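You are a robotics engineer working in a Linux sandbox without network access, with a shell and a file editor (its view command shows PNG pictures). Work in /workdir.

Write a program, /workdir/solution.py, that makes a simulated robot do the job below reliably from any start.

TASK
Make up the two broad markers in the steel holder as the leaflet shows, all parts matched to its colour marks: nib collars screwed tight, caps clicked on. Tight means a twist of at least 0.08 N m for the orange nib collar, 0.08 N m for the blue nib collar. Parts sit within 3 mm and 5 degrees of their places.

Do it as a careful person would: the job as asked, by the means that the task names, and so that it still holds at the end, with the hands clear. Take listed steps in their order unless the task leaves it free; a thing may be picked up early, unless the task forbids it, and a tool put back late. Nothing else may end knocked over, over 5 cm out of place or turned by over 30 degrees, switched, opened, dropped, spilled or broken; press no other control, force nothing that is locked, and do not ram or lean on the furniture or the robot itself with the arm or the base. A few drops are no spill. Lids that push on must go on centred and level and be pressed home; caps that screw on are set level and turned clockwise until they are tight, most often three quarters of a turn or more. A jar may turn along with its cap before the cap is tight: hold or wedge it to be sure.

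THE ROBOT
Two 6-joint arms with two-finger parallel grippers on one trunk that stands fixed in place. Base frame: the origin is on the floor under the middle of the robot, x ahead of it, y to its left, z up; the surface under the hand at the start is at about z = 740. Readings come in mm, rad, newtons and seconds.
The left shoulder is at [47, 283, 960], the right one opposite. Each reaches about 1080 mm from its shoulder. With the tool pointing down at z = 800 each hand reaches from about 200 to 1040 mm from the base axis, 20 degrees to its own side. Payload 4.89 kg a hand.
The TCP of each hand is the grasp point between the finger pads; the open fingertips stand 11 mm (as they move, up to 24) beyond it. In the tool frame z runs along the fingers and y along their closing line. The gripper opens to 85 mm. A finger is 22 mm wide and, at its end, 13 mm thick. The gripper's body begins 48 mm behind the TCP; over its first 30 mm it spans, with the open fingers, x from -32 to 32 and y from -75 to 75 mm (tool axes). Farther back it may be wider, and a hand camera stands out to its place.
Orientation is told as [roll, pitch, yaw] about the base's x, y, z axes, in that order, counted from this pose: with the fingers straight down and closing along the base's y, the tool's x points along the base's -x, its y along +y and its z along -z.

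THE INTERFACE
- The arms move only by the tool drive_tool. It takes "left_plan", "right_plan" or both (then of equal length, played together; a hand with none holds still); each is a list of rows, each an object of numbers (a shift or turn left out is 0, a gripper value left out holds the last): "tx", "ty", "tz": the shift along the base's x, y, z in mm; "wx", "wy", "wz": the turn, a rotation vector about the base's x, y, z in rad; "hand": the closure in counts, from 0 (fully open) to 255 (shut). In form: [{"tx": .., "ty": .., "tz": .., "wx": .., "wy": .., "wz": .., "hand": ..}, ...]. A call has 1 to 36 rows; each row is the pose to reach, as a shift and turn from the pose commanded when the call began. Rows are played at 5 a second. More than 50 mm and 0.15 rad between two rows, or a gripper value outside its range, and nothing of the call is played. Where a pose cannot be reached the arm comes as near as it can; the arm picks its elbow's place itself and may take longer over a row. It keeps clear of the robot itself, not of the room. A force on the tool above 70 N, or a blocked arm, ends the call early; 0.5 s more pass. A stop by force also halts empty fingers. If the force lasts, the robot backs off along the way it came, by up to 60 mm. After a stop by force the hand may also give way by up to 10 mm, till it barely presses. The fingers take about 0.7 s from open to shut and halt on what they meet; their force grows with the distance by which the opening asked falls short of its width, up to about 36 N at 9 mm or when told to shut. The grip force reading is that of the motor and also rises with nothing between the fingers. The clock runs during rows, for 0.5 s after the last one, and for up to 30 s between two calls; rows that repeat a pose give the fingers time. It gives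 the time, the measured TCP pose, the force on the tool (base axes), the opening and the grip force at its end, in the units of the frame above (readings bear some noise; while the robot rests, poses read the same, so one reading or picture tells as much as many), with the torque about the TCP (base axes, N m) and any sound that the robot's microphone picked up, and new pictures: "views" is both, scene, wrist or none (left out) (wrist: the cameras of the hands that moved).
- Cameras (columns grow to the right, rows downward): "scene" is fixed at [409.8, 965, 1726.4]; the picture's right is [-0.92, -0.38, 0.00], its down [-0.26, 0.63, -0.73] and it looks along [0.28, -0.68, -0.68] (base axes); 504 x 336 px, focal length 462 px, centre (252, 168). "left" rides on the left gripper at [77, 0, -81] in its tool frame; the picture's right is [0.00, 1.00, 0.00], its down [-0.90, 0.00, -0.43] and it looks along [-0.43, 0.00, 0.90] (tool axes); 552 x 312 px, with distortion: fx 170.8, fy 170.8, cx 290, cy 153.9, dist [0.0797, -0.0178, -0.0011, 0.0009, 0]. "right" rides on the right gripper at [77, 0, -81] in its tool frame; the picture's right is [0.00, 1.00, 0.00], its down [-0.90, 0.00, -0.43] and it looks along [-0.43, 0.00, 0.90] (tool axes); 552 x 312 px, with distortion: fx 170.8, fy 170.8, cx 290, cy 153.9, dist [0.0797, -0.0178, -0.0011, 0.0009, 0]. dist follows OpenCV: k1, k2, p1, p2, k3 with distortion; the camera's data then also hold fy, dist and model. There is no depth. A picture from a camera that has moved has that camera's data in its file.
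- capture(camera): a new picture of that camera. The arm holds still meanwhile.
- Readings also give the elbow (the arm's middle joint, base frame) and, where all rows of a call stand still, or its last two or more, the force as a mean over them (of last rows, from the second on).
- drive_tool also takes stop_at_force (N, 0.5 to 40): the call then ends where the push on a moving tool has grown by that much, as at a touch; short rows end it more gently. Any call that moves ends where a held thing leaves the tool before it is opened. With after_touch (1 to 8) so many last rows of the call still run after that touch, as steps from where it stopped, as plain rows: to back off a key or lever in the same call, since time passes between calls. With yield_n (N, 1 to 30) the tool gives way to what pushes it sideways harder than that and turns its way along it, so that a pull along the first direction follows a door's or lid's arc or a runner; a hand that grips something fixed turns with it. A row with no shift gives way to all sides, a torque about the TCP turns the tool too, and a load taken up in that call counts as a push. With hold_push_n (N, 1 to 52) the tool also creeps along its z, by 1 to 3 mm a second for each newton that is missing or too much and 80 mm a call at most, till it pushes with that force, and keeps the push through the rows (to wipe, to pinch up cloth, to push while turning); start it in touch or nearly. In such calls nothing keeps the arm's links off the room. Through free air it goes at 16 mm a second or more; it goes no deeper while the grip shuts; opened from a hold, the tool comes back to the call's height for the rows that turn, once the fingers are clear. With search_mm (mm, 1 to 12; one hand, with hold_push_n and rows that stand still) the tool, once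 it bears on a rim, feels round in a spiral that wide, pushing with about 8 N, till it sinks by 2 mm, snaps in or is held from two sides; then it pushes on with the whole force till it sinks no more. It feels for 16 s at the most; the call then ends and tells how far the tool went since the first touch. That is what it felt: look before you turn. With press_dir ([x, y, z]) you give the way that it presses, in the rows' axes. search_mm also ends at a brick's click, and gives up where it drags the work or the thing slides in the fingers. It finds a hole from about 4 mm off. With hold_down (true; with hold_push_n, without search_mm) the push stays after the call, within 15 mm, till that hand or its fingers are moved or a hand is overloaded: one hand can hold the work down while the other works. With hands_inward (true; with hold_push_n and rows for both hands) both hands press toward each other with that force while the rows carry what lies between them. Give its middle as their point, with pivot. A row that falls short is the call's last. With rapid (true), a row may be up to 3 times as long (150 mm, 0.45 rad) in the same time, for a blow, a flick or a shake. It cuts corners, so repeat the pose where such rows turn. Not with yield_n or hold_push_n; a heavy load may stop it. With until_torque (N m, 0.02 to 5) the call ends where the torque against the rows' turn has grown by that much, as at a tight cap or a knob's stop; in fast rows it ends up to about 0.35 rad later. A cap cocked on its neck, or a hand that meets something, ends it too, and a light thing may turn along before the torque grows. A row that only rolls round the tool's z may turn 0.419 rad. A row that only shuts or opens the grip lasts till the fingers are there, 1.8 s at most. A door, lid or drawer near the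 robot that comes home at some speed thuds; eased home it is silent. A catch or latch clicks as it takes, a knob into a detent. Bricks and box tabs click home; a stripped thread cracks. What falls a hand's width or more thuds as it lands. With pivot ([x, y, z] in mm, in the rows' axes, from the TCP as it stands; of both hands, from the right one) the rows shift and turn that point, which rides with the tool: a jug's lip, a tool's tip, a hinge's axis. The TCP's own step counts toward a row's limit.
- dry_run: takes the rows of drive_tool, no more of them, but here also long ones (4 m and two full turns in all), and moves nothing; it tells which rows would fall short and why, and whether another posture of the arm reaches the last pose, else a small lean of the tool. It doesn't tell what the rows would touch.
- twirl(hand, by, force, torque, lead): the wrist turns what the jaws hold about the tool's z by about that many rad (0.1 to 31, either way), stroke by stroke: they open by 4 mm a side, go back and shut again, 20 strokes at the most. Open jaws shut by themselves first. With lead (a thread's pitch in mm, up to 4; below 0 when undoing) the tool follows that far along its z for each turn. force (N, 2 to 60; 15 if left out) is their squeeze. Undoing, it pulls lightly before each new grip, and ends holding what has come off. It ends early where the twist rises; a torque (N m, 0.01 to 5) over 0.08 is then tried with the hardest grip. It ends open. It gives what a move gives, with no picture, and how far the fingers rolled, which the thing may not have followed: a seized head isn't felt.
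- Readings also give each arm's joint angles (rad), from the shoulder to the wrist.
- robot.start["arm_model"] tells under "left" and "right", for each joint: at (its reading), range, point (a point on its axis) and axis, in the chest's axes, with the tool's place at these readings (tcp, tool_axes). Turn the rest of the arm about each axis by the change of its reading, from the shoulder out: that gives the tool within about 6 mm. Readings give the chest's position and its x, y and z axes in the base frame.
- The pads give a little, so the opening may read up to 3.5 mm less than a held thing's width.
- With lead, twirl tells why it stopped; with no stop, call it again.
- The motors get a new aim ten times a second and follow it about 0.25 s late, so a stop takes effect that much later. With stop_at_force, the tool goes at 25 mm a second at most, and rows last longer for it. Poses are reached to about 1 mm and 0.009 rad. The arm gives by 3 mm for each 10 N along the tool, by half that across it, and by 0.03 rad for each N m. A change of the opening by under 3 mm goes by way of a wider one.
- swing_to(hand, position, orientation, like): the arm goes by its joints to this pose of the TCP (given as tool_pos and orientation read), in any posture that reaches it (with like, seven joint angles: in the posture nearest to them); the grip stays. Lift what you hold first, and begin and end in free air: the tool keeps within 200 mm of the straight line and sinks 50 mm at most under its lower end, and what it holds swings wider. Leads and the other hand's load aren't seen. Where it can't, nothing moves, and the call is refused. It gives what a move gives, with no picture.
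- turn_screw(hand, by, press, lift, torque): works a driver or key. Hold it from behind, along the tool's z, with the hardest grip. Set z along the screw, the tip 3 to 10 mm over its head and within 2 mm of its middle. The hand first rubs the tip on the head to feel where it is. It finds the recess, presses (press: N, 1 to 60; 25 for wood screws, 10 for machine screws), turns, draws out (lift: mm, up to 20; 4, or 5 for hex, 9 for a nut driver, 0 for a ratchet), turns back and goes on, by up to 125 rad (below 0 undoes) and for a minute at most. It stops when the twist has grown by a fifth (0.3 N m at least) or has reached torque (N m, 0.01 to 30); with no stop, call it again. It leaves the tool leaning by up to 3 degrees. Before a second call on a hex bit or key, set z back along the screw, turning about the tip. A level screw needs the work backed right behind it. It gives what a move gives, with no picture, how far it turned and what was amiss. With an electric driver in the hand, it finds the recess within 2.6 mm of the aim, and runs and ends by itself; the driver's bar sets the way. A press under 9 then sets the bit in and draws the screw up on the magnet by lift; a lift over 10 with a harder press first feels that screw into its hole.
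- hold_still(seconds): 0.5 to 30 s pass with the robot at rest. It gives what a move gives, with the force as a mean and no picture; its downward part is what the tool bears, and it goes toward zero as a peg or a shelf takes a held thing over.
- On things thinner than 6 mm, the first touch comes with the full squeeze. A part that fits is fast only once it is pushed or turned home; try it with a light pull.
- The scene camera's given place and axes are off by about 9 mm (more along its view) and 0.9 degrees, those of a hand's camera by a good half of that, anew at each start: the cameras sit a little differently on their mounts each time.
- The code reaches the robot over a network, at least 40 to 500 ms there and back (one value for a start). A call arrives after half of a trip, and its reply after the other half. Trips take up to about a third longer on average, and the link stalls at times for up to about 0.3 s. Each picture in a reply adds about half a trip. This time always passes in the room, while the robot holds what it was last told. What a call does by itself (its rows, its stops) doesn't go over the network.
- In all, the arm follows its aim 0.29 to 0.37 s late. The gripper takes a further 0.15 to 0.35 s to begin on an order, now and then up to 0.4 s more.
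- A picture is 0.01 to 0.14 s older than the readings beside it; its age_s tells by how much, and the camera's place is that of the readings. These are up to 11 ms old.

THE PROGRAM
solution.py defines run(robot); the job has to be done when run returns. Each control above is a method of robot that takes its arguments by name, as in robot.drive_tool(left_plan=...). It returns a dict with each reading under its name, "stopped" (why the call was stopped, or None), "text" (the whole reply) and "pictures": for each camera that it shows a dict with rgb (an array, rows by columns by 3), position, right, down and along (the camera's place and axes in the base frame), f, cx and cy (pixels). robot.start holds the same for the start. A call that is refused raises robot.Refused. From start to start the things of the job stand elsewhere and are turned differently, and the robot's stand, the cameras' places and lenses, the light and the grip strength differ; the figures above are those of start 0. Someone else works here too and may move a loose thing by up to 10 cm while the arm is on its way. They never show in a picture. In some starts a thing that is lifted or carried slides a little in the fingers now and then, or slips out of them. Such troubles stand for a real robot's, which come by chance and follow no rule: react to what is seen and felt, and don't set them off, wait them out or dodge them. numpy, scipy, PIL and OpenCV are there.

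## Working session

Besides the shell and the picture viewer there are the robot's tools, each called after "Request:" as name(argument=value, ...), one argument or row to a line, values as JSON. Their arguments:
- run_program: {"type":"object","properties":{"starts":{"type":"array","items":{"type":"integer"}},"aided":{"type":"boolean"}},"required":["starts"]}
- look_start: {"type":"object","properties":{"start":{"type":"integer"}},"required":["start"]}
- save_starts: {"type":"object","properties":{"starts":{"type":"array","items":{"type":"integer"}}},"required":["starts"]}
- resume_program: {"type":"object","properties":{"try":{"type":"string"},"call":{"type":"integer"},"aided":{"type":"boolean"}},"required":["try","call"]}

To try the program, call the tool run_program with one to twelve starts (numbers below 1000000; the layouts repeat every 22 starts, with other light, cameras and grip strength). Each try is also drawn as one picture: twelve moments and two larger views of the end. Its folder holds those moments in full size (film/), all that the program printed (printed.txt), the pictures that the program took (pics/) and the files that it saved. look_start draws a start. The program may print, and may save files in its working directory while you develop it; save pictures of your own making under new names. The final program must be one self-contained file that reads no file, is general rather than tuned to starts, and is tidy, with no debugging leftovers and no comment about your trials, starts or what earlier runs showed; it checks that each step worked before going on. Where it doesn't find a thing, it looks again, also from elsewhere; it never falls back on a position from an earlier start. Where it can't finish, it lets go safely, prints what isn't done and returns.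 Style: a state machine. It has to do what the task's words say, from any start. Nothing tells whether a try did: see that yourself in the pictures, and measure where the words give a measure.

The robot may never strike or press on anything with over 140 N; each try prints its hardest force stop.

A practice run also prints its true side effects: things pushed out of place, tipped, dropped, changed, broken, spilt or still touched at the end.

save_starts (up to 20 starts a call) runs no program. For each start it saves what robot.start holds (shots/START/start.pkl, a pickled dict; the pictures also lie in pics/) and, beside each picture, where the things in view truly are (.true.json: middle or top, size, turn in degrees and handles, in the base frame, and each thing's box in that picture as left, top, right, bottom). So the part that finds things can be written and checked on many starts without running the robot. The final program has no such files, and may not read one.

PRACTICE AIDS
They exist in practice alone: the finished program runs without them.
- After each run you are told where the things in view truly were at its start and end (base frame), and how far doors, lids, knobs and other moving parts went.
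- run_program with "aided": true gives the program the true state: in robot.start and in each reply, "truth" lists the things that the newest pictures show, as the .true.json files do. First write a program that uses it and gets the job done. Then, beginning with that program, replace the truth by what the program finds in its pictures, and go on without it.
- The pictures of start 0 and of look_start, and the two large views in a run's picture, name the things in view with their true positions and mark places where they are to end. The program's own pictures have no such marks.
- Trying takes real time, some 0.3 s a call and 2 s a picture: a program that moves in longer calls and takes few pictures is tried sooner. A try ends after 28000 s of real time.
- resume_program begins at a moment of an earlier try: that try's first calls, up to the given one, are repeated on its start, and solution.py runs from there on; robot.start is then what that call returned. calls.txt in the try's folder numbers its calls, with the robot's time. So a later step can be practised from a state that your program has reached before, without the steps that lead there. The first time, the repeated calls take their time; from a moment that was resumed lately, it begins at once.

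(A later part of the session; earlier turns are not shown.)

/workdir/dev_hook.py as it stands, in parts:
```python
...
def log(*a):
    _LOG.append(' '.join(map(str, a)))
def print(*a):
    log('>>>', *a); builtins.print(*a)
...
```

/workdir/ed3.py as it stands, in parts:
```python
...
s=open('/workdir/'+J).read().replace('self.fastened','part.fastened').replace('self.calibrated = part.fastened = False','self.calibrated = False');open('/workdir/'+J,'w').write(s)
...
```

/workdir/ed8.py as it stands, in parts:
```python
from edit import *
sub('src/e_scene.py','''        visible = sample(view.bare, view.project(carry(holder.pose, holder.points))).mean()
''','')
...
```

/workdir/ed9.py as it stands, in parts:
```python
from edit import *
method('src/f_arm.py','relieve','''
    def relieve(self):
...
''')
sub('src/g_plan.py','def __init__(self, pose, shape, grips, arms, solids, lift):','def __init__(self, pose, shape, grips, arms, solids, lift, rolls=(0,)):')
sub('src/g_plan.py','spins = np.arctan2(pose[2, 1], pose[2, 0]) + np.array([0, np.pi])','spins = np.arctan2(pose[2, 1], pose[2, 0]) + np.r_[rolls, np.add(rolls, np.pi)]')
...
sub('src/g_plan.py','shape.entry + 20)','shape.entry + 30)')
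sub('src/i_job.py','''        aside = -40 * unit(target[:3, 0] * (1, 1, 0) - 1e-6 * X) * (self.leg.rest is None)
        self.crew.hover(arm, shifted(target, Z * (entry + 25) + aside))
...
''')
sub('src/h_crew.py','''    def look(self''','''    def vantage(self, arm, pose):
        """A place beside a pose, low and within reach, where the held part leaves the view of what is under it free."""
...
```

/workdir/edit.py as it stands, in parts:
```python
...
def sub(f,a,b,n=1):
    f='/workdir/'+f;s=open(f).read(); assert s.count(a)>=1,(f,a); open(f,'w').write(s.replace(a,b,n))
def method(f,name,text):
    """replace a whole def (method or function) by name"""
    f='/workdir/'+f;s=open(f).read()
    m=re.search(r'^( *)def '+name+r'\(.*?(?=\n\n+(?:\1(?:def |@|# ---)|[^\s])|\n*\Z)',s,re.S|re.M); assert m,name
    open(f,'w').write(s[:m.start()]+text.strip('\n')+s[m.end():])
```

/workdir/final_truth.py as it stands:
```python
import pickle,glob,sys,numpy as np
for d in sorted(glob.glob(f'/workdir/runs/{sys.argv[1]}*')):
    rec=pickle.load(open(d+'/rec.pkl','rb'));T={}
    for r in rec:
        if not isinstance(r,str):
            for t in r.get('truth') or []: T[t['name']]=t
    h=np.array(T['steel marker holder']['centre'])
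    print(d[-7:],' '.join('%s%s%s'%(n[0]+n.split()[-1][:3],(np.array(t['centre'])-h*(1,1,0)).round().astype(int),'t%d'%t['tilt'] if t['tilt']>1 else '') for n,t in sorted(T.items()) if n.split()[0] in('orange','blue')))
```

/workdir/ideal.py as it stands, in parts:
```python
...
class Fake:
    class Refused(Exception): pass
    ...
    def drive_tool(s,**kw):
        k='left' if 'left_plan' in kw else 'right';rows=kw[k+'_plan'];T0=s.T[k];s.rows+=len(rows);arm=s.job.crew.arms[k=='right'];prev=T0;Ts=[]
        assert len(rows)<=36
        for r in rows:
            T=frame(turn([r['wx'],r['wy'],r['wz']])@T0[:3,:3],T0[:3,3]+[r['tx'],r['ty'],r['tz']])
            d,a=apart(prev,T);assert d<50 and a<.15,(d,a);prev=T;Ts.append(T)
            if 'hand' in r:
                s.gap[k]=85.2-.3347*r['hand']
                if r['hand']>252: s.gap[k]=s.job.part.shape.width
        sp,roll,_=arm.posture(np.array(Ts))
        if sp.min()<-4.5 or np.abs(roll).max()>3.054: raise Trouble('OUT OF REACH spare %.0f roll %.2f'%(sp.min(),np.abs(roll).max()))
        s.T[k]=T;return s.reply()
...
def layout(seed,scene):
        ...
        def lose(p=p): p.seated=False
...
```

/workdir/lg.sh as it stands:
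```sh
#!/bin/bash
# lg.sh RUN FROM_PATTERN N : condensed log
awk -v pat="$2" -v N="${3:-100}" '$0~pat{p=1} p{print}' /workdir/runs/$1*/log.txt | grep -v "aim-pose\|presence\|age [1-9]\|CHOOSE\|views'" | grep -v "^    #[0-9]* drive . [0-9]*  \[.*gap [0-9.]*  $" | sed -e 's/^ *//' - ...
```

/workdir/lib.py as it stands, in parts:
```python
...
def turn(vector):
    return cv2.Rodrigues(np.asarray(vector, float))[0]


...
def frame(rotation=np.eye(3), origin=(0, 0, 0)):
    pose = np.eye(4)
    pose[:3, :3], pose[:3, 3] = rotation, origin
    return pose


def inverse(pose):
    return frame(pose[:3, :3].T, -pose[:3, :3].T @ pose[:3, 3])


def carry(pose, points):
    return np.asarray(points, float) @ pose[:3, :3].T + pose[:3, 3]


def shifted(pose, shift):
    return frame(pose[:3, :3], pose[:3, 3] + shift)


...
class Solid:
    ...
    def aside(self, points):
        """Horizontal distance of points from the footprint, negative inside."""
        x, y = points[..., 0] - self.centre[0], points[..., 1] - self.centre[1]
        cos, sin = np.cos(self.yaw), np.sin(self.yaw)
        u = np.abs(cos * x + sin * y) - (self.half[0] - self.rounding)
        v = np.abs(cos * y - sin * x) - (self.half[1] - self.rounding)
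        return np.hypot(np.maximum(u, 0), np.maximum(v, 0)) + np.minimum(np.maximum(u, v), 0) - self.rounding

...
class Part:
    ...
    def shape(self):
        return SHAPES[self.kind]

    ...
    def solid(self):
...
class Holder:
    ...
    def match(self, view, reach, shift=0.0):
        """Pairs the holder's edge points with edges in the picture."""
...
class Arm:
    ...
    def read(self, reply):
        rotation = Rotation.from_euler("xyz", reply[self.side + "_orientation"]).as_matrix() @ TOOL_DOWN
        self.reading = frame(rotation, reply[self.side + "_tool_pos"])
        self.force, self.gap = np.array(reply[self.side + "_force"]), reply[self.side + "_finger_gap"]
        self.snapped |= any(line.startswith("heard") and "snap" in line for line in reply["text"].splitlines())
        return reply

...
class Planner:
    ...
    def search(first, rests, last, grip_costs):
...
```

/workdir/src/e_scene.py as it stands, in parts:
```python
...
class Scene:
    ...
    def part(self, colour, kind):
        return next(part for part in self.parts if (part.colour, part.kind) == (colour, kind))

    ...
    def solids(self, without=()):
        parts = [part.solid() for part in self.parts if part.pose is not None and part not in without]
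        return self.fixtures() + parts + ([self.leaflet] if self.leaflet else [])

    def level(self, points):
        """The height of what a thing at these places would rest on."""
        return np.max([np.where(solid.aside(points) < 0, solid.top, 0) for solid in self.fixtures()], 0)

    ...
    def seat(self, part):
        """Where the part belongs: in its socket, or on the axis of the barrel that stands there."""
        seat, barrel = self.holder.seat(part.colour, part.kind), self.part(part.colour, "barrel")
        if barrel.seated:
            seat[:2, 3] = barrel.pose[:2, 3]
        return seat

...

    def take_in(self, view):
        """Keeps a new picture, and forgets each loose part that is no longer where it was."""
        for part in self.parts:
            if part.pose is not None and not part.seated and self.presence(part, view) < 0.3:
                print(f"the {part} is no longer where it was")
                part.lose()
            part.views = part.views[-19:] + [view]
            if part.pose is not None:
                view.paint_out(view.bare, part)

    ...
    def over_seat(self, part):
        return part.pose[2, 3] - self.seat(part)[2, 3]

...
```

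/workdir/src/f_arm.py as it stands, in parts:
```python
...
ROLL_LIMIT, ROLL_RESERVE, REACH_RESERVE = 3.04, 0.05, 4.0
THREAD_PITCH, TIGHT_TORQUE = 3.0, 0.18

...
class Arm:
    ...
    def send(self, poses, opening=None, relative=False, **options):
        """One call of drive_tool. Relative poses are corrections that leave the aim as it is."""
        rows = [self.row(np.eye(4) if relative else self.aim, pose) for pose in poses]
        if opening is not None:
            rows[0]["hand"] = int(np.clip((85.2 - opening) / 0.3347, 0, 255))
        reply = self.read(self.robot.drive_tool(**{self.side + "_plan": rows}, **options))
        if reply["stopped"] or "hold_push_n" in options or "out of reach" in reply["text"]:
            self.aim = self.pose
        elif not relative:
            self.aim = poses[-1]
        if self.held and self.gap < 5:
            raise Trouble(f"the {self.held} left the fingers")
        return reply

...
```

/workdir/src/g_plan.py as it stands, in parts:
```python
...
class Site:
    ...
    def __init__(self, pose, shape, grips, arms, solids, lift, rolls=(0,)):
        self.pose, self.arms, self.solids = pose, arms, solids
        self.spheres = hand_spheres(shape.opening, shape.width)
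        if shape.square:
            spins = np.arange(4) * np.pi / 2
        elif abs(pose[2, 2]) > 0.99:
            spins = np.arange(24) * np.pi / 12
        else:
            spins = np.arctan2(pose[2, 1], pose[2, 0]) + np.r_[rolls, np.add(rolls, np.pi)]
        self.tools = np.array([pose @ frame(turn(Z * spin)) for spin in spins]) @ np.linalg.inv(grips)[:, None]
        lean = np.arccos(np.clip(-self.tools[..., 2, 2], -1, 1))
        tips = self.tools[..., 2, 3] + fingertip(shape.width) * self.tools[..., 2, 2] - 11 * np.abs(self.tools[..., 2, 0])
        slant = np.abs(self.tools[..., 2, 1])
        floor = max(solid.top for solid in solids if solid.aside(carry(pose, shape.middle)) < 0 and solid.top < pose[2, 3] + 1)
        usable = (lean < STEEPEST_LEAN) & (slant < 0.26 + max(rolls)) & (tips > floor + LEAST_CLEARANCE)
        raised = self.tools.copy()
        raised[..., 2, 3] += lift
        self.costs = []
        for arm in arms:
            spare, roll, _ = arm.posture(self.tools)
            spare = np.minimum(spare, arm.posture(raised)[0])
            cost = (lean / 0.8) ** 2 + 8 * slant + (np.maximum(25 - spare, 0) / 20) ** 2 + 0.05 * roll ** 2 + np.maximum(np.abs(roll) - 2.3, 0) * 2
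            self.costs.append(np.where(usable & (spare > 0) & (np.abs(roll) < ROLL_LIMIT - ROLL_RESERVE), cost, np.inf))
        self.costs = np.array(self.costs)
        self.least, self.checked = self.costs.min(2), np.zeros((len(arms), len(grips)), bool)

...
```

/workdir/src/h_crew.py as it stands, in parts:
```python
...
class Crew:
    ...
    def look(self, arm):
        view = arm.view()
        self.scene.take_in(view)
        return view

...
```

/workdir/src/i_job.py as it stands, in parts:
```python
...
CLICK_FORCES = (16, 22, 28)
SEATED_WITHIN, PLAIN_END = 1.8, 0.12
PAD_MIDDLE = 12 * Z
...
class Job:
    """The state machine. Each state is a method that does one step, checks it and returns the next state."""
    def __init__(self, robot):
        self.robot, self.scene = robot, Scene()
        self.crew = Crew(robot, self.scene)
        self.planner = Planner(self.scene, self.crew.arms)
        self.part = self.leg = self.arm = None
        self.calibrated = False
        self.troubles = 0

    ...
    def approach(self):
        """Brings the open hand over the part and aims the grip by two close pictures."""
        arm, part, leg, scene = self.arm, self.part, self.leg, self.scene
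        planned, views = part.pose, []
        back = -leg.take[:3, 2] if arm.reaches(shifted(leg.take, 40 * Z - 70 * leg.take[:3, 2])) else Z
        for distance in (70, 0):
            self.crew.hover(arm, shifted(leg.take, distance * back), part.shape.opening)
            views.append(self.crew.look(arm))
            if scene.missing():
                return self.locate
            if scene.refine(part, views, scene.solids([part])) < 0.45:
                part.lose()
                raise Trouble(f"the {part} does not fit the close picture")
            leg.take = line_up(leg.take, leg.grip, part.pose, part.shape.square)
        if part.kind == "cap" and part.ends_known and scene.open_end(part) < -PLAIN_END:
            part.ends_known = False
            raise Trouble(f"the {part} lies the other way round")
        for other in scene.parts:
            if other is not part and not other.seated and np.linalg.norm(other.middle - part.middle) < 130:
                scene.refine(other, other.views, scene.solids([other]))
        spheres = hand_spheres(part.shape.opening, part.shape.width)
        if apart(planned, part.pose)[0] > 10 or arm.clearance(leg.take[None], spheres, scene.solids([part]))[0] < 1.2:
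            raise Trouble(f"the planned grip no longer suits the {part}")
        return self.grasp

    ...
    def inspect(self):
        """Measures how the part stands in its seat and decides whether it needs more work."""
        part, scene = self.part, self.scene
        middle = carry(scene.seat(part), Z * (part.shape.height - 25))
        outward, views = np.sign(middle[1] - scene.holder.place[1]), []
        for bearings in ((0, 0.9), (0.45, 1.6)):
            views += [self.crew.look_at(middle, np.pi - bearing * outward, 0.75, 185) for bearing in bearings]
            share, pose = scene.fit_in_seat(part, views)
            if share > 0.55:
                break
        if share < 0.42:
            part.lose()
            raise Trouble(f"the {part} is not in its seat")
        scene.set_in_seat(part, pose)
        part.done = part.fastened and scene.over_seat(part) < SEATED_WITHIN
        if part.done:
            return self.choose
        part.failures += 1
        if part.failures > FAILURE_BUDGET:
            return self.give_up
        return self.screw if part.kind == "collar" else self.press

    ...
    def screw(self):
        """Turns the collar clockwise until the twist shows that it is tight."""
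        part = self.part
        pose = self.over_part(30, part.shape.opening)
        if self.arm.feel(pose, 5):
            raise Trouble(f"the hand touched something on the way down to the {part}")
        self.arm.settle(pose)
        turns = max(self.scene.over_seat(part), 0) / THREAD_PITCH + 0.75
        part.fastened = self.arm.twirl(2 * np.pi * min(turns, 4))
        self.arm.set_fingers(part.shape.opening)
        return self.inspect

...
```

Request:
run_program(
  starts=[34,35,36,37,38,39,40,41,42,43,44,47],
  aided=true,
)

```text
start 34: the program ran to its end; ended at 846 s after 233 calls; force stops 0; side effects: none; picture: runs/020_start34/film.png
truly, at the start (base frame, mm): orange marker barrel middle [766.0, 217.0, 793.0], turned 11.0 degrees; orange ink cartridge middle [841.0, 43.0, 798.0], turned -90.0 degrees; blue marker barrel middle [771.0, 282.0, 793.0], turned 17.0 degrees; blue ink cartridge middle [841.0, 107.0, 798.0], turned -90.0 degrees; orange nib collar middle [718.0, 394.0, 767.0], turned 23.0 degrees; orange broad marker cap middle [667.0, 52.0, 766.0], turned 87.0 degrees; blue nib collar middle [789.0, 37.0, 775.0], turned -178.0 degrees; blue broad marker cap middle [801.0, 115.0, 766.0], turned -87.0 degrees; steel marker holder middle [726.0, 75.0, 766.0], turned -90.0 degrees; marker project board middle [766.0, 75.0, 757.0], turned -90.0 degrees
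truly, at the end (base frame, mm): orange marker barrel middle [726.0, 114.0, 801.0], turned 90.0 degrees; blue marker barrel middle [726.0, 34.0, 801.0], turned -91.0 degrees; orange nib collar middle [726.0, 114.0, 863.0], turned 15.0 degrees; orange broad marker cap middle [726.0, 114.0, 879.0], turned 100.0 degrees; blue nib collar middle [726.0, 34.0, 863.0], turned -180.0 degrees; blue broad marker cap middle [726.0, 34.0, 879.0], turned 79.0 degrees
the orange collar has slid in the fingers
transfer: the orange collar can't be put down as it is held
both markers are made up
clock 845 calls 233 pics 64 cpu 109

start 35: the program ran to its end; ended at 783 s after 250 calls; force stops 0; side effects: none; picture: runs/020_start35/film.png
truly, at the start (base frame, mm): orange marker barrel middle [879.0, -283.0, 756.0], turned 179.0 degrees; orange ink cartridge middle [891.0, -7.0, 798.0], turned -90.0 degrees; blue marker barrel middle [715.0, 205.0, 793.0], turned -64.0 degrees; blue ink cartridge middle [891.0, 57.0, 798.0], turned -90.0 degrees; orange nib collar middle [917.0, 116.0, 775.0], turned -102.0 degrees; orange broad marker cap middle [973.0, -15.0, 758.0], turned 42.0 degrees; blue nib collar middle [866.0, -86.0, 775.0], turned -78.0 degrees; blue broad marker cap middle [915.0, 278.0, 755.0], turned 3.0 degrees; steel marker holder middle [776.0, 25.0, 766.0], turned -90.0 degrees; marker project board middle [816.0, 25.0, 757.0], turned -90.0 degrees
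truly, at the end (base frame, mm): orange marker barrel middle [777.0, 65.0, 801.0], turned -90.0 degrees; blue marker barrel middle [775.0, -16.0, 801.0], turned 179.0 degrees; orange nib collar middle [777.0, 65.0, 863.0], turned -136.0 degrees; orange broad marker cap middle [777.0, 65.0, 879.0], turned 35.0 degrees; blue nib collar middle [775.0, -16.0, 863.0], turned -89.0 degrees; blue broad marker cap middle [775.0, -16.0, 879.0], turned -47.0 degrees
the blue collar is no longer where it was
both markers are made up
clock 783 calls 250 pics 65 cpu 98

start 36: the program ran to its end; ended at 727 s after 234 calls; force stops 0; side effects: none; picture: runs/020_start36/film.png
truly, at the start (base frame, mm): orange marker barrel middle [610.0, -100.0, 785.0], turned -126.0 degrees; orange ink cartridge middle [841.0, -57.0, 798.0], turned -90.0 degrees; blue marker barrel middle [830.0, 82.0, 793.0], turned 76.0 degrees; blue ink cartridge middle [841.0, 7.0, 798.0], turned -90.0 degrees; orange nib collar middle [660.0, 182.0, 775.0], turned -92.0 degrees; orange broad marker cap middle [761.0, -178.0, 766.0], turned -74.0 degrees; blue nib collar middle [932.0, 48.0, 767.0], turned 77.0 degrees; blue broad marker cap middle [772.0, 114.0, 766.0], turned 113.0 degrees; steel marker holder middle [726.0, -25.0, 766.0], turned -90.0 degrees; marker project board middle [766.0, -25.0, 757.0], turned -90.0 degrees
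truly, at the end (base frame, mm): orange marker barrel middle [727.0, 15.0, 801.0], turned -91.0 degrees; blue marker barrel middle [726.0, -65.0, 801.0], turned -2.0 degrees; orange nib collar middle [727.0, 15.0, 863.0], turned -91.0 degrees; orange broad marker cap middle [727.0, 15.0, 879.0], turned -84.0 degrees; blue nib collar middle [726.0, -65.0, 863.0], turned 91.0 degrees; blue broad marker cap middle [726.0, -65.0, 879.0], turned 132.0 degrees
both markers are made up
clock 727 calls 234 pics 63 cpu 99

start 37: the program ran to its end; ended at 685 s after 221 calls; force stops 0; side effects: none; picture: runs/020_start37/film.png
truly, at the start (base frame, mm): orange marker barrel middle [798.0, 38.0, 793.0], turned -109.0 degrees; orange ink cartridge middle [841.0, 43.0, 798.0], turned -90.0 degrees; blue marker barrel middle [675.0, 248.0, 793.0], turned -108.0 degrees; blue ink cartridge middle [841.0, 107.0, 798.0], turned -90.0 degrees; orange nib collar middle [609.0, 122.0, 767.0], turned 103.0 degrees; orange broad marker cap middle [795.0, -37.0, 766.0], turned -80.0 degrees; blue nib collar middle [724.0, -60.0, 775.0], turned -28.0 degrees; blue broad marker cap middle [725.0, 366.0, 758.0], turned 70.0 degrees; steel marker holder middle [726.0, 75.0, 766.0], turned -90.0 degrees; marker project board middle [766.0, 75.0, 757.0], turned -90.0 degrees
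truly, at the end (base frame, mm): orange marker barrel middle [726.0, 115.0, 801.0], turned -91.0 degrees; blue marker barrel middle [726.0, 35.0, 801.0], turned 180.0 degrees; orange nib collar middle [726.0, 115.0, 863.0], turned 112.0 degrees; orange broad marker cap middle [726.0, 115.0, 879.0], turned -72.0 degrees; blue nib collar middle [726.0, 35.0, 863.0], turned 2.0 degrees; blue broad marker cap middle [726.0, 35.0, 879.0], turned 65.0 degrees
both markers are made up
clock 685 calls 221 pics 63 cpu 93

start 38: the program ran to its end; ended at 804 s after 266 calls; force stops 0; side effects: none; picture: runs/020_start38/film.png
truly, at the start (base frame, mm): orange marker barrel middle [655.0, -197.0, 793.0], turned -1.0 degrees; orange ink cartridge middle [841.0, -7.0, 798.0], turned -90.0 degrees; blue marker barrel middle [942.0, 50.0, 756.0], turned 128.0 degrees; blue ink cartridge middle [841.0, 57.0, 798.0], turned -90.0 degrees; orange nib collar middle [723.0, 237.0, 775.0], turned 5.0 degrees; orange broad marker cap middle [653.0, 174.0, 766.0], turned 121.0 degrees; blue nib collar middle [612.0, 111.0, 767.0], turned 7.0 degrees; blue broad marker cap middle [852.0, 114.0, 766.0], turned 150.0 degrees; steel marker holder middle [726.0, 25.0, 766.0], turned -90.0 degrees
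truly, at the end (base frame, mm): orange marker barrel middle [726.0, 65.0, 801.0], turned 0.0 degrees; blue marker barrel middle [726.0, -15.0, 801.0], turned -2.0 degrees; orange nib collar middle [726.0, 65.0, 863.0], turned 16.0 degrees; orange broad marker cap middle [726.0, 65.0, 879.0], turned 124.0 degrees; blue nib collar middle [726.0, -15.0, 863.0], turned 13.0 degrees; blue broad marker cap middle [726.0, -15.0, 879.0], turned -119.0 degrees
both markers are made up
clock 804 calls 266 pics 66 cpu 111

start 39: the program ran to its end; ended at 716 s after 245 calls; force stops 0; side effects: none; picture: runs/020_start39/film.png
truly, at the start (base frame, mm): orange marker barrel middle [973.0, 239.0, 785.0], turned 22.0 degrees; orange ink cartridge middle [891.0, 93.0, 798.0], turned -90.0 degrees; blue marker barrel middle [708.0, 211.0, 793.0], turned -13.0 degrees; blue ink cartridge middle [891.0, 157.0, 798.0], turned -90.0 degrees; orange nib collar middle [939.0, 301.0, 775.0], turned 105.0 degrees; orange broad marker cap middle [690.0, 144.0, 766.0], turned 29.0 degrees; blue nib collar middle [660.0, -17.0, 767.0], turned 93.0 degrees; blue broad marker cap middle [822.0, -80.0, 766.0], turned 116.0 degrees; steel marker holder middle [776.0, 125.0, 766.0], turned -90.0 degrees
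truly, at the end (base frame, mm): orange marker barrel middle [775.0, 166.0, 801.0], turned -2.0 degrees; blue marker barrel middle [774.0, 86.0, 801.0], turned 0.0 degrees; orange nib collar middle [775.0, 166.0, 863.0], turned 101.0 degrees; orange broad marker cap middle [775.0, 166.0, 879.0], turned 151.0 degrees; blue nib collar middle [774.0, 86.0, 863.0], turned 105.0 degrees; blue broad marker cap middle [774.0, 86.0, 879.0], turned 141.0 degrees
the blue barrel has slid in the fingers
both markers are made up
clock 716 calls 245 pics 63 cpu 89

start 40: the program ran to its end; ended at 703 s after 227 calls; force stops 0; side effects: none; picture: runs/020_start40/film.png
truly, at the start (base frame, mm): orange marker barrel middle [892.0, 101.0, 793.0], turned -54.0 degrees; orange ink cartridge middle [841.0, 43.0, 798.0], turned -90.0 degrees; blue marker barrel middle [752.0, 197.0, 793.0], turned -107.0 degrees; blue ink cartridge middle [841.0, 107.0, 798.0], turned -90.0 degrees; orange nib collar middle [652.0, -21.0, 775.0], turned -1.0 degrees; orange broad marker cap middle [850.0, -15.0, 766.0], turned 178.0 degrees; blue nib collar middle [747.0, -151.0, 775.0], turned 95.0 degrees; blue broad marker cap middle [676.0, 304.0, 766.0], turned 64.0 degrees
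truly, at the end (base frame, mm): orange marker barrel middle [726.0, 115.0, 801.0], turned -91.0 degrees; blue marker barrel middle [726.0, 35.0, 801.0], turned 88.0 degrees; orange nib collar middle [726.0, 115.0, 863.0], turned 29.0 degrees; orange broad marker cap middle [726.0, 115.0, 879.0], turned 92.0 degrees; blue nib collar middle [726.0, 35.0, 863.0], turned 87.0 degrees; blue broad marker cap middle [726.0, 35.0, 879.0], turned 56.0 degrees
both markers are made up
clock 703 calls 227 pics 63 cpu 98

start 41: the program ran to its end; ended at 786 s after 245 calls; force stops 0; side effects: none; picture: runs/020_start41/film.png
truly, at the start (base frame, mm): orange marker barrel middle [833.0, -293.0, 793.0], turned 42.0 degrees; orange ink cartridge middle [841.0, -107.0, 798.0], turned -90.0 degrees; blue marker barrel middle [659.0, -153.0, 793.0], turned 167.0 degrees; blue ink cartridge middle [841.0, -43.0, 798.0], turned -90.0 degrees; orange nib collar middle [832.0, 150.0, 775.0], turned -32.0 degrees; orange broad marker cap middle [620.0, 6.0, 758.0], turned 14.0 degrees; blue nib collar middle [881.0, -59.0, 775.0], turned -62.0 degrees; blue broad marker cap middle [614.0, -65.0, 755.0], turned -93.0 degrees; steel marker holder middle [726.0, -75.0, 766.0], turned -90.0 degrees; marker project board middle [766.0, -75.0, 757.0], turned -90.0 degrees
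truly, at the end (base frame, mm): orange marker barrel middle [726.0, -35.0, 801.0], turned -2.0 degrees; blue marker barrel middle [726.0, -115.0, 801.0], turned 89.0 degrees; blue ink cartridge middle [726.0, -115.0, 808.0], turned -82.0 degrees; orange nib collar middle [726.0, -35.0, 863.0], turned -19.0 degrees; orange broad marker cap middle [726.0, -35.0, 879.0], turned 11.0 degrees; blue nib collar middle [726.0, -115.0, 863.0], turned -64.0 degrees; blue broad marker cap middle [726.0, -115.0, 879.0], turned 150.0 degrees
both markers are made up
clock 786 calls 245 pics 63 cpu 100

start 42: the program ran to its end; ended at 772 s after 246 calls; force stops 0; side effects: none; picture: runs/020_start42/film.png
truly, at the start (base frame, mm): orange marker barrel middle [917.0, -104.0, 785.0], turned 90.0 degrees; orange ink cartridge middle [841.0, 43.0, 798.0], turned -90.0 degrees; blue marker barrel middle [647.0, 233.0, 793.0], turned -73.0 degrees; blue ink cartridge middle [841.0, 107.0, 798.0], turned -90.0 degrees; orange nib collar middle [700.0, 203.0, 775.0], turned 34.0 degrees; orange broad marker cap middle [673.0, -82.0, 766.0], turned 25.0 degrees; blue nib collar middle [615.0, -79.0, 767.0], turned 153.0 degrees; blue broad marker cap middle [824.0, -36.0, 766.0], turned -75.0 degrees; steel marker holder middle [726.0, 75.0, 766.0], turned -90.0 degrees; marker project board middle [766.0, 75.0, 757.0], turned -90.0 degrees
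truly, at the end (base frame, mm): orange marker barrel middle [726.0, 115.0, 801.0], turned 88.0 degrees; blue marker barrel middle [726.0, 35.0, 801.0], turned -2.0 degrees; orange nib collar middle [726.0, 115.0, 863.0], turned 58.0 degrees; blue nib collar middle [726.0, 35.0, 863.0], turned 147.0 degrees; blue broad marker cap middle [726.0, 35.0, 879.0], turned -102.0 degrees
the blue cap is no longer where it was
both markers are made up
clock 772 calls 246 pics 64 cpu 100

start 43: the program ran to its end; ended at 851 s after 257 calls; force stops 0; side effects: none; picture: runs/020_start43/film.png
truly, at the start (base frame, mm): orange marker barrel middle [717.0, -183.0, 793.0], turned -166.0 degrees; orange ink cartridge middle [841.0, -57.0, 798.0], turned -90.0 degrees; blue marker barrel middle [923.0, 55.0, 785.0], turned 19.0 degrees; blue ink cartridge middle [841.0, 7.0, 798.0], turned -90.0 degrees; orange nib collar middle [695.0, 186.0, 775.0], turned -115.0 degrees; orange broad marker cap middle [922.0, -79.0, 758.0], turned 25.0 degrees; blue nib collar middle [646.0, -84.0, 775.0], turned 176.0 degrees; blue broad marker cap middle [809.0, 180.0, 766.0], turned 53.0 degrees; steel marker holder middle [726.0, -25.0, 766.0], turned -90.0 degrees; marker project board middle [766.0, -25.0, 757.0], turned -90.0 degrees
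truly, at the end (base frame, mm): orange marker barrel middle [726.0, 15.0, 801.0], turned 178.0 degrees; blue marker barrel middle [725.0, -65.0, 801.0], turned -91.0 degrees; orange nib collar middle [726.0, 15.0, 863.0], turned -108.0 degrees; orange broad marker cap middle [726.0, 15.0, 879.0], turned 11.0 degrees; blue nib collar middle [725.0, -65.0, 863.0], turned -145.0 degrees; blue broad marker cap middle [725.0, -65.0, 879.0], turned 56.0 degrees
the blue cap is no longer where it was
both markers are made up
clock 851 calls 257 pics 63 cpu 95

start 44: the program ran to its end; ended at 904 s after 257 calls; force stops 0; side effects: none; picture: runs/020_start44/film.png
truly, at the start (base frame, mm): orange marker barrel middle [719.0, -227.0, 756.0], turned 170.0 degrees; orange ink cartridge middle [841.0, 43.0, 798.0], turned -90.0 degrees; blue marker barrel middle [781.0, -117.0, 793.0], turned -15.0 degrees; blue ink cartridge middle [841.0, 107.0, 798.0], turned -90.0 degrees; orange nib collar middle [664.0, 360.0, 767.0], turned 64.0 degrees; orange broad marker cap middle [795.0, 115.0, 766.0], turned 117.0 degrees; blue nib collar middle [918.0, -33.0, 767.0], turned -174.0 degrees; blue broad marker cap middle [612.0, 207.0, 758.0], turned 75.0 degrees; steel marker holder middle [726.0, 75.0, 766.0], turned -90.0 degrees; marker project board middle [766.0, 75.0, 757.0], turned -90.0 degrees
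truly, at the end (base frame, mm): orange marker barrel middle [726.0, 115.0, 801.0], turned -92.0 degrees; blue marker barrel middle [726.0, 34.0, 801.0], turned 89.0 degrees; orange nib collar middle [726.0, 115.0, 863.0], turned 55.0 degrees; orange broad marker cap middle [726.0, 115.0, 879.0], turned -79.0 degrees; blue nib collar middle [726.0, 34.0, 863.0], turned -176.0 degrees; blue broad marker cap middle [726.0, 34.0, 879.0], turned 82.0 degrees
the orange barrel is no longer where it was
the blue collar is no longer where it was
both markers are made up
clock 904 calls 257 pics 66 cpu 106

start 47: the program ran to its end; ended at 860 s after 308 calls; force stops 0; side effects: none; picture: runs/020_start47/film.png
truly, at the start (base frame, mm): orange marker barrel middle [786.0, -152.0, 793.0], turned 30.0 degrees; orange ink cartridge middle [841.0, -57.0, 798.0], turned -90.0 degrees; blue marker barrel middle [955.0, 112.0, 756.0], turned -173.0 degrees; blue ink cartridge middle [841.0, 7.0, 798.0], turned -90.0 degrees; orange nib collar middle [642.0, 78.0, 775.0], turned 94.0 degrees; orange broad marker cap middle [931.0, -76.0, 758.0], turned -58.0 degrees; blue nib collar middle [667.0, -236.0, 775.0], turned 68.0 degrees; blue broad marker cap middle [916.0, -198.0, 755.0], turned 90.0 degrees; steel marker holder middle [726.0, -25.0, 766.0], turned -90.0 degrees; marker project board middle [766.0, -25.0, 757.0], turned -90.0 degrees
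truly, at the end (base frame, mm): orange marker barrel middle [725.0, 13.0, 801.0], turned -1.0 degrees; blue marker barrel middle [724.0, -67.0, 801.0], turned 0.0 degrees; orange nib collar middle [725.0, 13.0, 863.0], turned 118.0 degrees; orange broad marker cap middle [725.0, 13.0, 879.0], turned -71.0 degrees; blue nib collar middle [724.0, -67.0, 863.0], turned 58.0 degrees; blue broad marker cap middle [724.0, -67.0, 879.0], turned 66.0 degrees
both markers are made up
clock 860 calls 308 pics 69 cpu 111
```

```bash
cd /workdir; cp solution.py tmp/sol_020.py; python3 final_truth.py 020 | grep -v "bcap\[ *-\?[01] *-[34][019] 879\] bcar.*808\] bbar.*801\] bcol.*863\] ocap\[ *-\?[01] *[34][019] 879\] ocar.*808\] obar.*801\] ocol.*863\]$"; ./lg.sh 020_start34 'TRANSFER orange collar' 42; cat tmp/id1.txt tmp/id2.txt | wc -l; cat tmp/id1.txt tmp/id2.txt | grep "FAIL\|\[\|ROOM" | cut -c1-420
```

```text
[403s cpu 72] TRANSFER orange collar
.see_grip 0.61 middle [ 0.4  0.3 -1.3] pitch -0.1
.best_fit n=12 share 0.61
.see_grip 0.61 middle [ 0.4  0.3 -1.3] pitch -0.1
.best_fit n=22 share 0.59
.see_grip 0.59 middle [ 0.   0.3 -1. ] pitch -1.9
.update_grip 4.2 grip [ 0.4  0.3 -1.3]
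>>> the orange collar has slid in the fingers
.adopt none
= orange collar b-t [-1.3 -0.1 -1. ] tilt 0/0 age 0
>>> transfer: the orange collar can't be put down as it is held
[414s cpu 76] RECOVER orange collar
= orange collar b-t [-1.3 -0.1 -1. ] tilt 0/0 age 0
[414s cpu 76] TRANSFER orange collar
.see_grip 0.54 middle [ 0.4  0.4 -1.5] pitch -0.1
.best_fit n=12 share 0.54
.see_grip 0.54 middle [ 0.4  0.4 -1.5] pitch -0.1
.best_fit n=22 share 0.56
.see_grip 0.56 middle [ 0.1  0.4 -1.1] pitch -1.3
.best_fit n=143 share 0.57
.see_grip 0.57 middle [ 0.   0.4 -1. ] pitch -1.8
.update_grip 0.2 grip [ 0.4  0.4 -1.3]
.track_holder True [725.   74.8 783.3   0.1]
.track_barrel True [724.7 114.5 755.4]
= orange collar b-t [-1.5  0.3 -0.8] tilt 0/0 age 0
[422s cpu 80] LOWER orange collar
#130 drive l 6 {'stop_a': 4} [723.8 113.6 884.6] f [ 0.3 -0.6 -0.2] gap 29.6  
#132 drive l 14 {'stop_a': 4} [725.  114.4 865.9] f [-0.2 -0.2  1.2] gap 29.6  11 (left: touch 
= orange collar b-t [-1.1  0.7 -0.8] tilt 0/0 age 0
[436s cpu 80] RELEASE orange collar
= orange collar b-t [-2.1  0.7 -0.8] tilt 0/0 age 0
[438s cpu 80] INSPECT orange collar
.best_fit n=6 share 0.54
.best_fit n=4 share 0.66
.fit_in_seat 0.66 over 5.1 at [725.6 114.7 840.4]
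= orange collar b-t [-1.4  0.7 -0.6] tilt 0/0 age 0
[450s cpu 81] SCREW orange collar
#141 drive l 13 {'stop_a': 5} [724.4 115.5 870.4] f [ 0.4 -0.2  0.4] gap 44.4  
#142 twirl l 0 {'by': 15.297678329021082, 'force': 20, 'torque': 0.18, 'lead': 3.0} [725.9 114.3 865.5] f [ 0.9 -1.  -0.5] gap 44.2 fingers rolled: 12.497 | strokes: 7 | stopped: the twist a
= orange collar b-t [-0.4  0.7  4.4] tilt 0/0 age 0
[524s cpu 82] INSPECT orange collar
.best_fit n=6 share 0.50
44
```

```bash
cd /workdir && cat > margins.py <<'EOF'
import glob,sys,re,collections,numpy as np
D=collections.defaultdict(list)
for pat in sys.argv[1:]:
  for f in sorted(glob.glob(f'/workdir/runs/{pat}*/log.txt')):
    run=f.split('/')[-2].replace('_start','/');st=('','','');L=open(f).read().split('\n');nloc=0
    for k,l in enumerate(L):
        m=re.match(r'\[\d+s cpu \d+\] (\w+) ?(\w*) ?(\w*)',l)
        if m: st=m.groups();D['n '+st[0]].append((0,run))
        if '.fit_mounts' in l:
            v=np.array(re.search(r'\[([\d ]+)\]',l).group(1).split(),float)[-10:];D['mounts'].append((np.median(v.reshape(2,-1),1).min()/100,run))
        m=re.search(r'\.refine (\w+) (\w+) ([\d.]+)',l)
        if m and st[0]=='APPROACH' and m.group(1,2)==st[1:]: D['refine '+st[2]].append((float(m.group(3)),run))
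        m=re.search(r'\.fit_in_seat ([\d.]+) over (\S+)',l)
        if m:
            D['seat '+st[2]].append((float(m.group(1)),run))
            if abs(float(m.group(2)))<3.5: D['-over '+st[2]].append((-float(m.group(2)),run))
        m=re.search(r'\.open_end (\S+)',l)
        if m: D['open_end'].append((abs(float(m.group(1))),run))
        m=re.search(r'\.presence (\w+) (\w+) (\S+)',l)
        if m and float(m.group(3))>=.3: D['presence'].append((float(m.group(3)),run))
        m=re.search(r'\.update_grip (\S+)',l)
        if m: D['-slide '+st[2]].append((-float(m.group(1)),run))
        m=re.search(r'\.find_part (\w+) (\w+) views (\d+) None',l)
        if m: D['notfound '+m.group(2)].append((int(m.group(3)),run))
        m=re.search(r'= (\w+) (\w+) belief-truth \[(.*)\] tilt .* age 0',l)
        if m and st[0] in('GRASP','TRANSFER'):
            e=np.array(m.group(3).split(),float)
            if abs(e).max()<15: D['-err %s %s'%(st[0][:2],st[2])].append((-round(float(np.linalg.norm(e)),1),run))
for k in sorted(D):
    v=sorted(D[k])
    print(k,len(v),*(() if k[:2]=='n ' else ('med %.2f'%v[len(v)//2][0],' '.join('%.2f(%s)'%x for x in v[:4]))),end='; ' if k[:2]=='n ' else '\n')
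EOF
python3 margins.py 018 019 020
```

```text
-err GR barrel 74 med -0.80 -1.70(018/24) -1.70(019/26) -1.70(019/32) -1.70(020/47)
-err GR cap 73 med -0.90 -2.30(018/19) -1.90(019/31) -1.80(018/18) -1.70(019/26)
-err GR cartridge 68 med -0.80 -2.30(020/34) -1.80(018/15) -1.70(020/34) -1.60(018/18)
-err GR collar 69 med -0.90 -2.30(019/24) -1.90(018/24) -1.90(020/34) -1.70(018/22)
-err TR barrel 74 med -0.90 -3.20(018/22) -2.40(020/40) -2.20(018/21) -2.00(018/24)
-err TR cap 71 med -1.10 -3.20(019/19) -1.80(019/24) -1.80(019/32) -1.70(019/32)
-err TR cartridge 68 med -1.00 -3.10(019/25) -2.20(019/31) -2.20(020/34) -1.90(018/15)
-err TR collar 70 med -1.00 -2.00(018/20) -2.00(019/24) -1.80(020/47) -1.70(020/34)
-over barrel 68 med -0.30 -1.70(018/19) -1.20(019/19) -1.00(019/28) -0.90(018/20)
-over cap 64 med 0.40 -0.40(018/16) -0.30(018/20) -0.20(019/26) -0.20(020/42)
-over cartridge 68 med -0.60 -1.70(018/20) -1.20(020/41) -1.20(020/42) -1.10(018/15)
-over collar 68 med -0.00 -0.90(019/25) -0.80(020/47) -0.70(019/32) -0.60(018/25)
-slide barrel 74 med -0.30 -17.30(019/27) -13.10(020/39) -4.60(019/33) -4.10(018/24)
-slide cap 70 med -0.40 -4.60(018/15) -1.20(019/33) -1.10(019/26) -1.10(019/27)
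-slide cartridge 68 med -0.30 -3.70(019/25) -1.40(018/16) -1.00(019/23) -1.00(020/43)
-slide collar 70 med -0.30 -4.20(020/34) -2.90(018/21) -2.10(018/20) -1.10(020/38)
mounts 34 med 0.94 0.83(018/21) 0.83(018/24) 0.83(019/24) 0.85(019/26)
n APPROACH 289; n CALIBRATE 34; n CHOOSE 398; n CLICK 64; n EXAMINE 71; n FINISH 31; n GRASP 284; n INSPECT 336; n LOCATE 58; n LOWER 278; n RECOVER 5; n RELEASE 278; n SCREW 68; n SEEK_HOLDER 3; n SURVEY 34; n TRANSFER 285; open_end 220 med 0.27 0.00(018/25) 0.00(019/25) 0.00(020/47) 0.04(018/19)
presence 221 med 0.63 0.35(020/39) 0.37(018/21) 0.37(019/29) 0.37(019/33)
refine barrel 148 med 0.93 0.57(019/26) 0.76(019/26) 0.77(020/40) 0.82(019/25)
refine cap 149 med 0.88 0.74(019/32) 0.76(019/32) 0.80(018/21) 0.80(018/22)
refine cartridge 136 med 0.84 0.76(020/41) 0.78(018/15) 0.78(018/16) 0.78(018/17)
refine collar 138 med 0.83 0.71(019/19) 0.71(019/25) 0.73(018/17) 0.73(018/25)
seat barrel 68 med 0.84 0.69(018/25) 0.73(019/25) 0.74(019/19) 0.75(018/19)
seat cap 64 med 0.73 0.70(018/22) 0.70(020/41) 0.71(018/20) 0.71(019/19)
seat cartridge 68 med 0.76 0.61(020/34) 0.69(018/19) 0.69(018/20) 0.69(018/25)
seat collar 136 med 0.66 0.56(019/25) 0.57(018/25) 0.57(019/29) 0.59(018/17)
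```

```bash
cd /workdir && pkill -f ideal.py; cat tmp/id1.txt tmp/id2.txt | wc -l; cat tmp/id1.txt tmp/id2.txt | grep "FAIL\|\[\|ROOM" | cut -c1-420; cat > ed10.py <<'EOF'
from edit import *
sub('src/i_job.py','SEATED_WITHIN, PLAIN_END = 1.8, 0.12','SEATED_WITHIN, PLAIN_END = 2.5, 0.12')
sub('src/g_plan.py','floor = max(solid.top for solid in solids if solid.aside(carry(pose, shape.middle)) < 0 and solid.top < pose[2, 3] + 1)',
 'middle = carry(pose, shape.middle)\n        floor = max((solid.top for solid in solids if solid.aside(middle) < 0 and solid.top < pose[2, 3] + 1), default=0)')
sub('src/e_scene.py','def take_in(self, view):','def take_in(self, view, held=None):')
sub('src/e_scene.py','if part.pose is not None and not part.seated and self.presence','if part.pose is not None and not part.seated and part is not held and self.presence')
sub('src/h_crew.py','''        self.scene.take_in(view)
        return view''','''        self.scene.take_in(view, arm.held)
        return view''')
method('src/f_arm.py','twirl','''
    def twirl(self, turns):
        """Screws down what is between the fingers, or undoes it; tells whether it became tight."""
        torque, lead = (TIGHT_TORQUE, THREAD_PITCH) if turns > 0 else (UNDO_TORQUE, -THREAD_PITCH)
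        reply = self.read(self.robot.twirl(hand=self.side, by=float(2 * np.pi * turns), force=20, torque=torque, lead=lead))
        self.aim = self.pose
        return turns > 0 and "rose to the torque" in reply["text"]
''')
sub('src/f_arm.py','THREAD_PITCH, TIGHT_TORQUE = 3.0, 0.18','THREAD_PITCH, TIGHT_TORQUE, UNDO_TORQUE = 3.0, 0.18, 0.6')
sub('src/i_job.py','''        turns = max(self.scene.over_seat(part), 0) / THREAD_PITCH + 0.75
        part.fastened = self.arm.twirl(2 * np.pi * min(turns, 4))
''','''        turns = np.clip(self.scene.over_seat(part) / THREAD_PITCH + 0.75, 0.75, 4)
        part.fastened = self.arm.twirl(-1 if part.fastened else turns)
''')
sub('src/i_job.py','''"""Turns the collar clockwise until the twist shows that it is tight."""''','''"""Turns the collar clockwise until the twist shows that it is tight. One that has jammed above its seat is undone."""''')
EOF
python3 ed10.py && ./build.sh && cat > fuzz.py <<'EOF'
"""state machine under random faults, ideal robot"""
from ideal import *
import ideal,collections
def fuzz(seed):
    g=np.random.default_rng(seed+999);rb=Fake();job=Job(rb);rb.job=job;s=job.scene;msgs=[]
    for a in job.crew.arms: a.bias=np.eye(4);a.aim=a.pose;rb.T[a.side]=a.pose
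    layout(seed,s);job.calibrated=True;true={p:p.pose for p in s.parts};rate=g.choice([.5,1,1,2.5]);states=collections.Counter()
    lib.print=lambda *a:msgs.append(' '.join(map(str,a)))
    def scatter(p,near):
        for k in range(300):
            xy=np.r_[near[:2]+g.normal(size=2)*(25+k),0];lean=g.choice(p.shape.leans)
            R=turn(Z*g.uniform(0,6.3))@turn(Y*lean);pose=frame(R,xy-R@p.shape.middle);c=carry(pose,p.shape.corners);lv=s.level(c)
            if np.ptp(lv)>0 or lv[0]>750 or not -125<xy[0]-s.holder.place[0]<240: continue
            pose=shifted(pose,Z*(lv[0]-c[:,2].min()+.4));pts=carry(pose,p.shape.points)
            if min(q.aside(pts).min() for q in s.solids([p])[2:])>3: true[p]=pose;return
    drive=rb.drive_tool
    def faulty(**kw):
        k='left' if 'left_plan' in kw else 'right';arm=job.crew.arms[k=='right'];u=g.random()/rate
        if u<.002: raise rb.Refused('no')
        if u<.006 or arm.held and u<.02:
            kw[k+'_plan']=kw[k+'_plan'][:1+len(kw[k+'_plan'])//2];drive(**kw)
            if arm.held and u>.006: rb.gap[k]=0;scatter(arm.held,rb.T[k][:3,3])
            return dict(rb.reply(),stopped='fault')
        return drive(**kw)
    rb.drive_tool=faulty
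    def look(arm):
        if arm.held: arm.held.pose=arm.pose@arm.grip
        for p in s.parts:
            if p.pose is not None and not p.seated and p is not arm.held and g.random()<.002*rate: true[p]=p.pose;scatter(p,p.middle);p.lose()
            p.views=p.views[-3:]+[None]
    def find_part(p,views): p.pose=true[p] if g.random()<.7 else None
    def fit_in_seat(p,v):
        if not p.seated: return 0.,s.seat(p)
        if g.random()<.02*rate: scatter(p,s.seat(p)[:3,3]);return 0.,s.seat(p)
        return 1.,shifted(s.seat(p),Z*5*(g.random()<.08*rate))
    def refine(p,*a): true[p]=p.pose;return float(g.random()>.02*rate)
    def update_grip(v):
        if g.random()>.05*rate: return 0.
        a=job.arm;d=g.uniform(4,18);a.grip=inverse(a.pose)@shifted(a.pose@a.grip,-d*Z);job.part.pose=a.pose@a.grip;return d
    job.crew.look=look;s.refine=refine;s.open_end=lambda c:1.;s.track_holder=s.track_barrel=lambda *a,**k:g.random()>.2;job.update_grip=update_grip
    s.fit_in_seat=fit_in_seat;s.find_part=find_part;s.holder.shown=lambda v:1.
    def survey(): return job.choose
    job.survey=survey;t=time.process_time();crash=''
    try: job.run()
    except Exception: crash=traceback.format_exc()[-700:]
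    ok=msgs[-1:]==['both markers are made up'];held=[a.side for a in job.crew.arms if a.held or not a.parked]
    import re
    c=collections.Counter(re.sub(r'(orange|blue|left|right) ','',m) for m in msgs[:-1] if 'fault' not in m and ': no' not in m and 'left the fing' not in m and 'slid' not in m and 'close picture' not in m and 'not in its seat' not in m)
    print(seed,'ok' if ok else 'FAIL '+str(msgs[-1:])[:50],'rate',rate,'troubles',job.troubles,held or '',dict(c) or '',crash,flush=True)
for seed in range(int(sys.argv[1]),int(sys.argv[2])): fuzz(seed)
EOF
(nohup python3 fuzz.py 0 40 > tmp/fz1.txt 2>&1 &) ; (nohup python3 fuzz.py 40 80 > tmp/fz2.txt 2>&1 &); sleep 240; cat tmp/fz?.txt
```

```text
51
0 ok rate 2.5 troubles 8  {'lower: the barrel touched something too soon': 1, 'lower: the cartridge touched something too soon': 1} 
1 ok rate 0.5 troubles 2   
2 ok rate 2.5 troubles 4  {'lower: the collar touched something too soon': 1} 
3 ok rate 1.0 troubles 0   
40 ok rate 1.0 troubles 0   
41 ok rate 1.0 troubles 1   
42 ok rate 2.5 troubles 11   
43 ok rate 2.5 troubles 7   
/workdir/fuzz.py:24: UserWarning: Gimbal lock detected. Setting third angle to zero since it is not possible to uniquely determine all angles.
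  return drive(**kw)
44 ok rate 1.0 troubles 3   
```

```bash
cd /workdir; ls; tail -n 30 tmp/fz1.txt; tail -n 30 tmp/fz2.txt; pgrep -af fuzz.py; wc -l src/*.py solution.py
```

```text
base.py
build.sh
cal1.py
collect.py
data
dev_hook.py
devlib.py
e1.py
e2.py
e3.py
e4.py
e5.py
e6.py
e7.py
ed1.py
ed10.py
ed2.py
ed3.py
ed4.py
ed5.py
ed6.py
ed7.py
ed8.py
ed9.py
edit.py
final_truth.py
fuzz.py
ideal.py
kin.py
lg.sh
lib.py
lib0.py
margins.py
pics
replay.py
runs
sheet.py
shots
show_truth.py
solution.py
src
src_bak_ctx3
start0
stats.py
t1.py
t10.py
t11.py
t12.py
t13.py
t14.py
t15.py
t16.py
t17.py
t18.py
t19.py
t2.py
t20.py
t21.py
t22.py
t23.py
t24.py
t3.py
t4.py
t5.py
t6.py
t7.py
t8.py
t9.py
tmp
0 ok rate 2.5 troubles 8  {'lower: the barrel touched something too soon': 1, 'lower: the cartridge touched something too soon': 1} 
1 ok rate 0.5 troubles 2   
2 ok rate 2.5 troubles 4  {'lower: the collar touched something too soon': 1} 
3 ok rate 1.0 troubles 0   
4 ok rate 1.0 troubles 2   
40 ok rate 1.0 troubles 0   
41 ok rate 1.0 troubles 1   
42 ok rate 2.5 troubles 11   
43 ok rate 2.5 troubles 7   
/workdir/fuzz.py:24: UserWarning: Gimbal lock detected. Setting third angle to zero since it is not possible to uniquely determine all angles.
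  return drive(**kw)
44 ok rate 1.0 troubles 3   
    95 src/a_head.py
   203 src/b_shapes.py
   249 src/c_view.py
    91 src/d_fit.py
   269 src/e_scene.py
   250 src/f_arm.py
   177 src/g_plan.py
    89 src/h_crew.py
   416 src/i_job.py
  1926 solution.py
  3765 total
```

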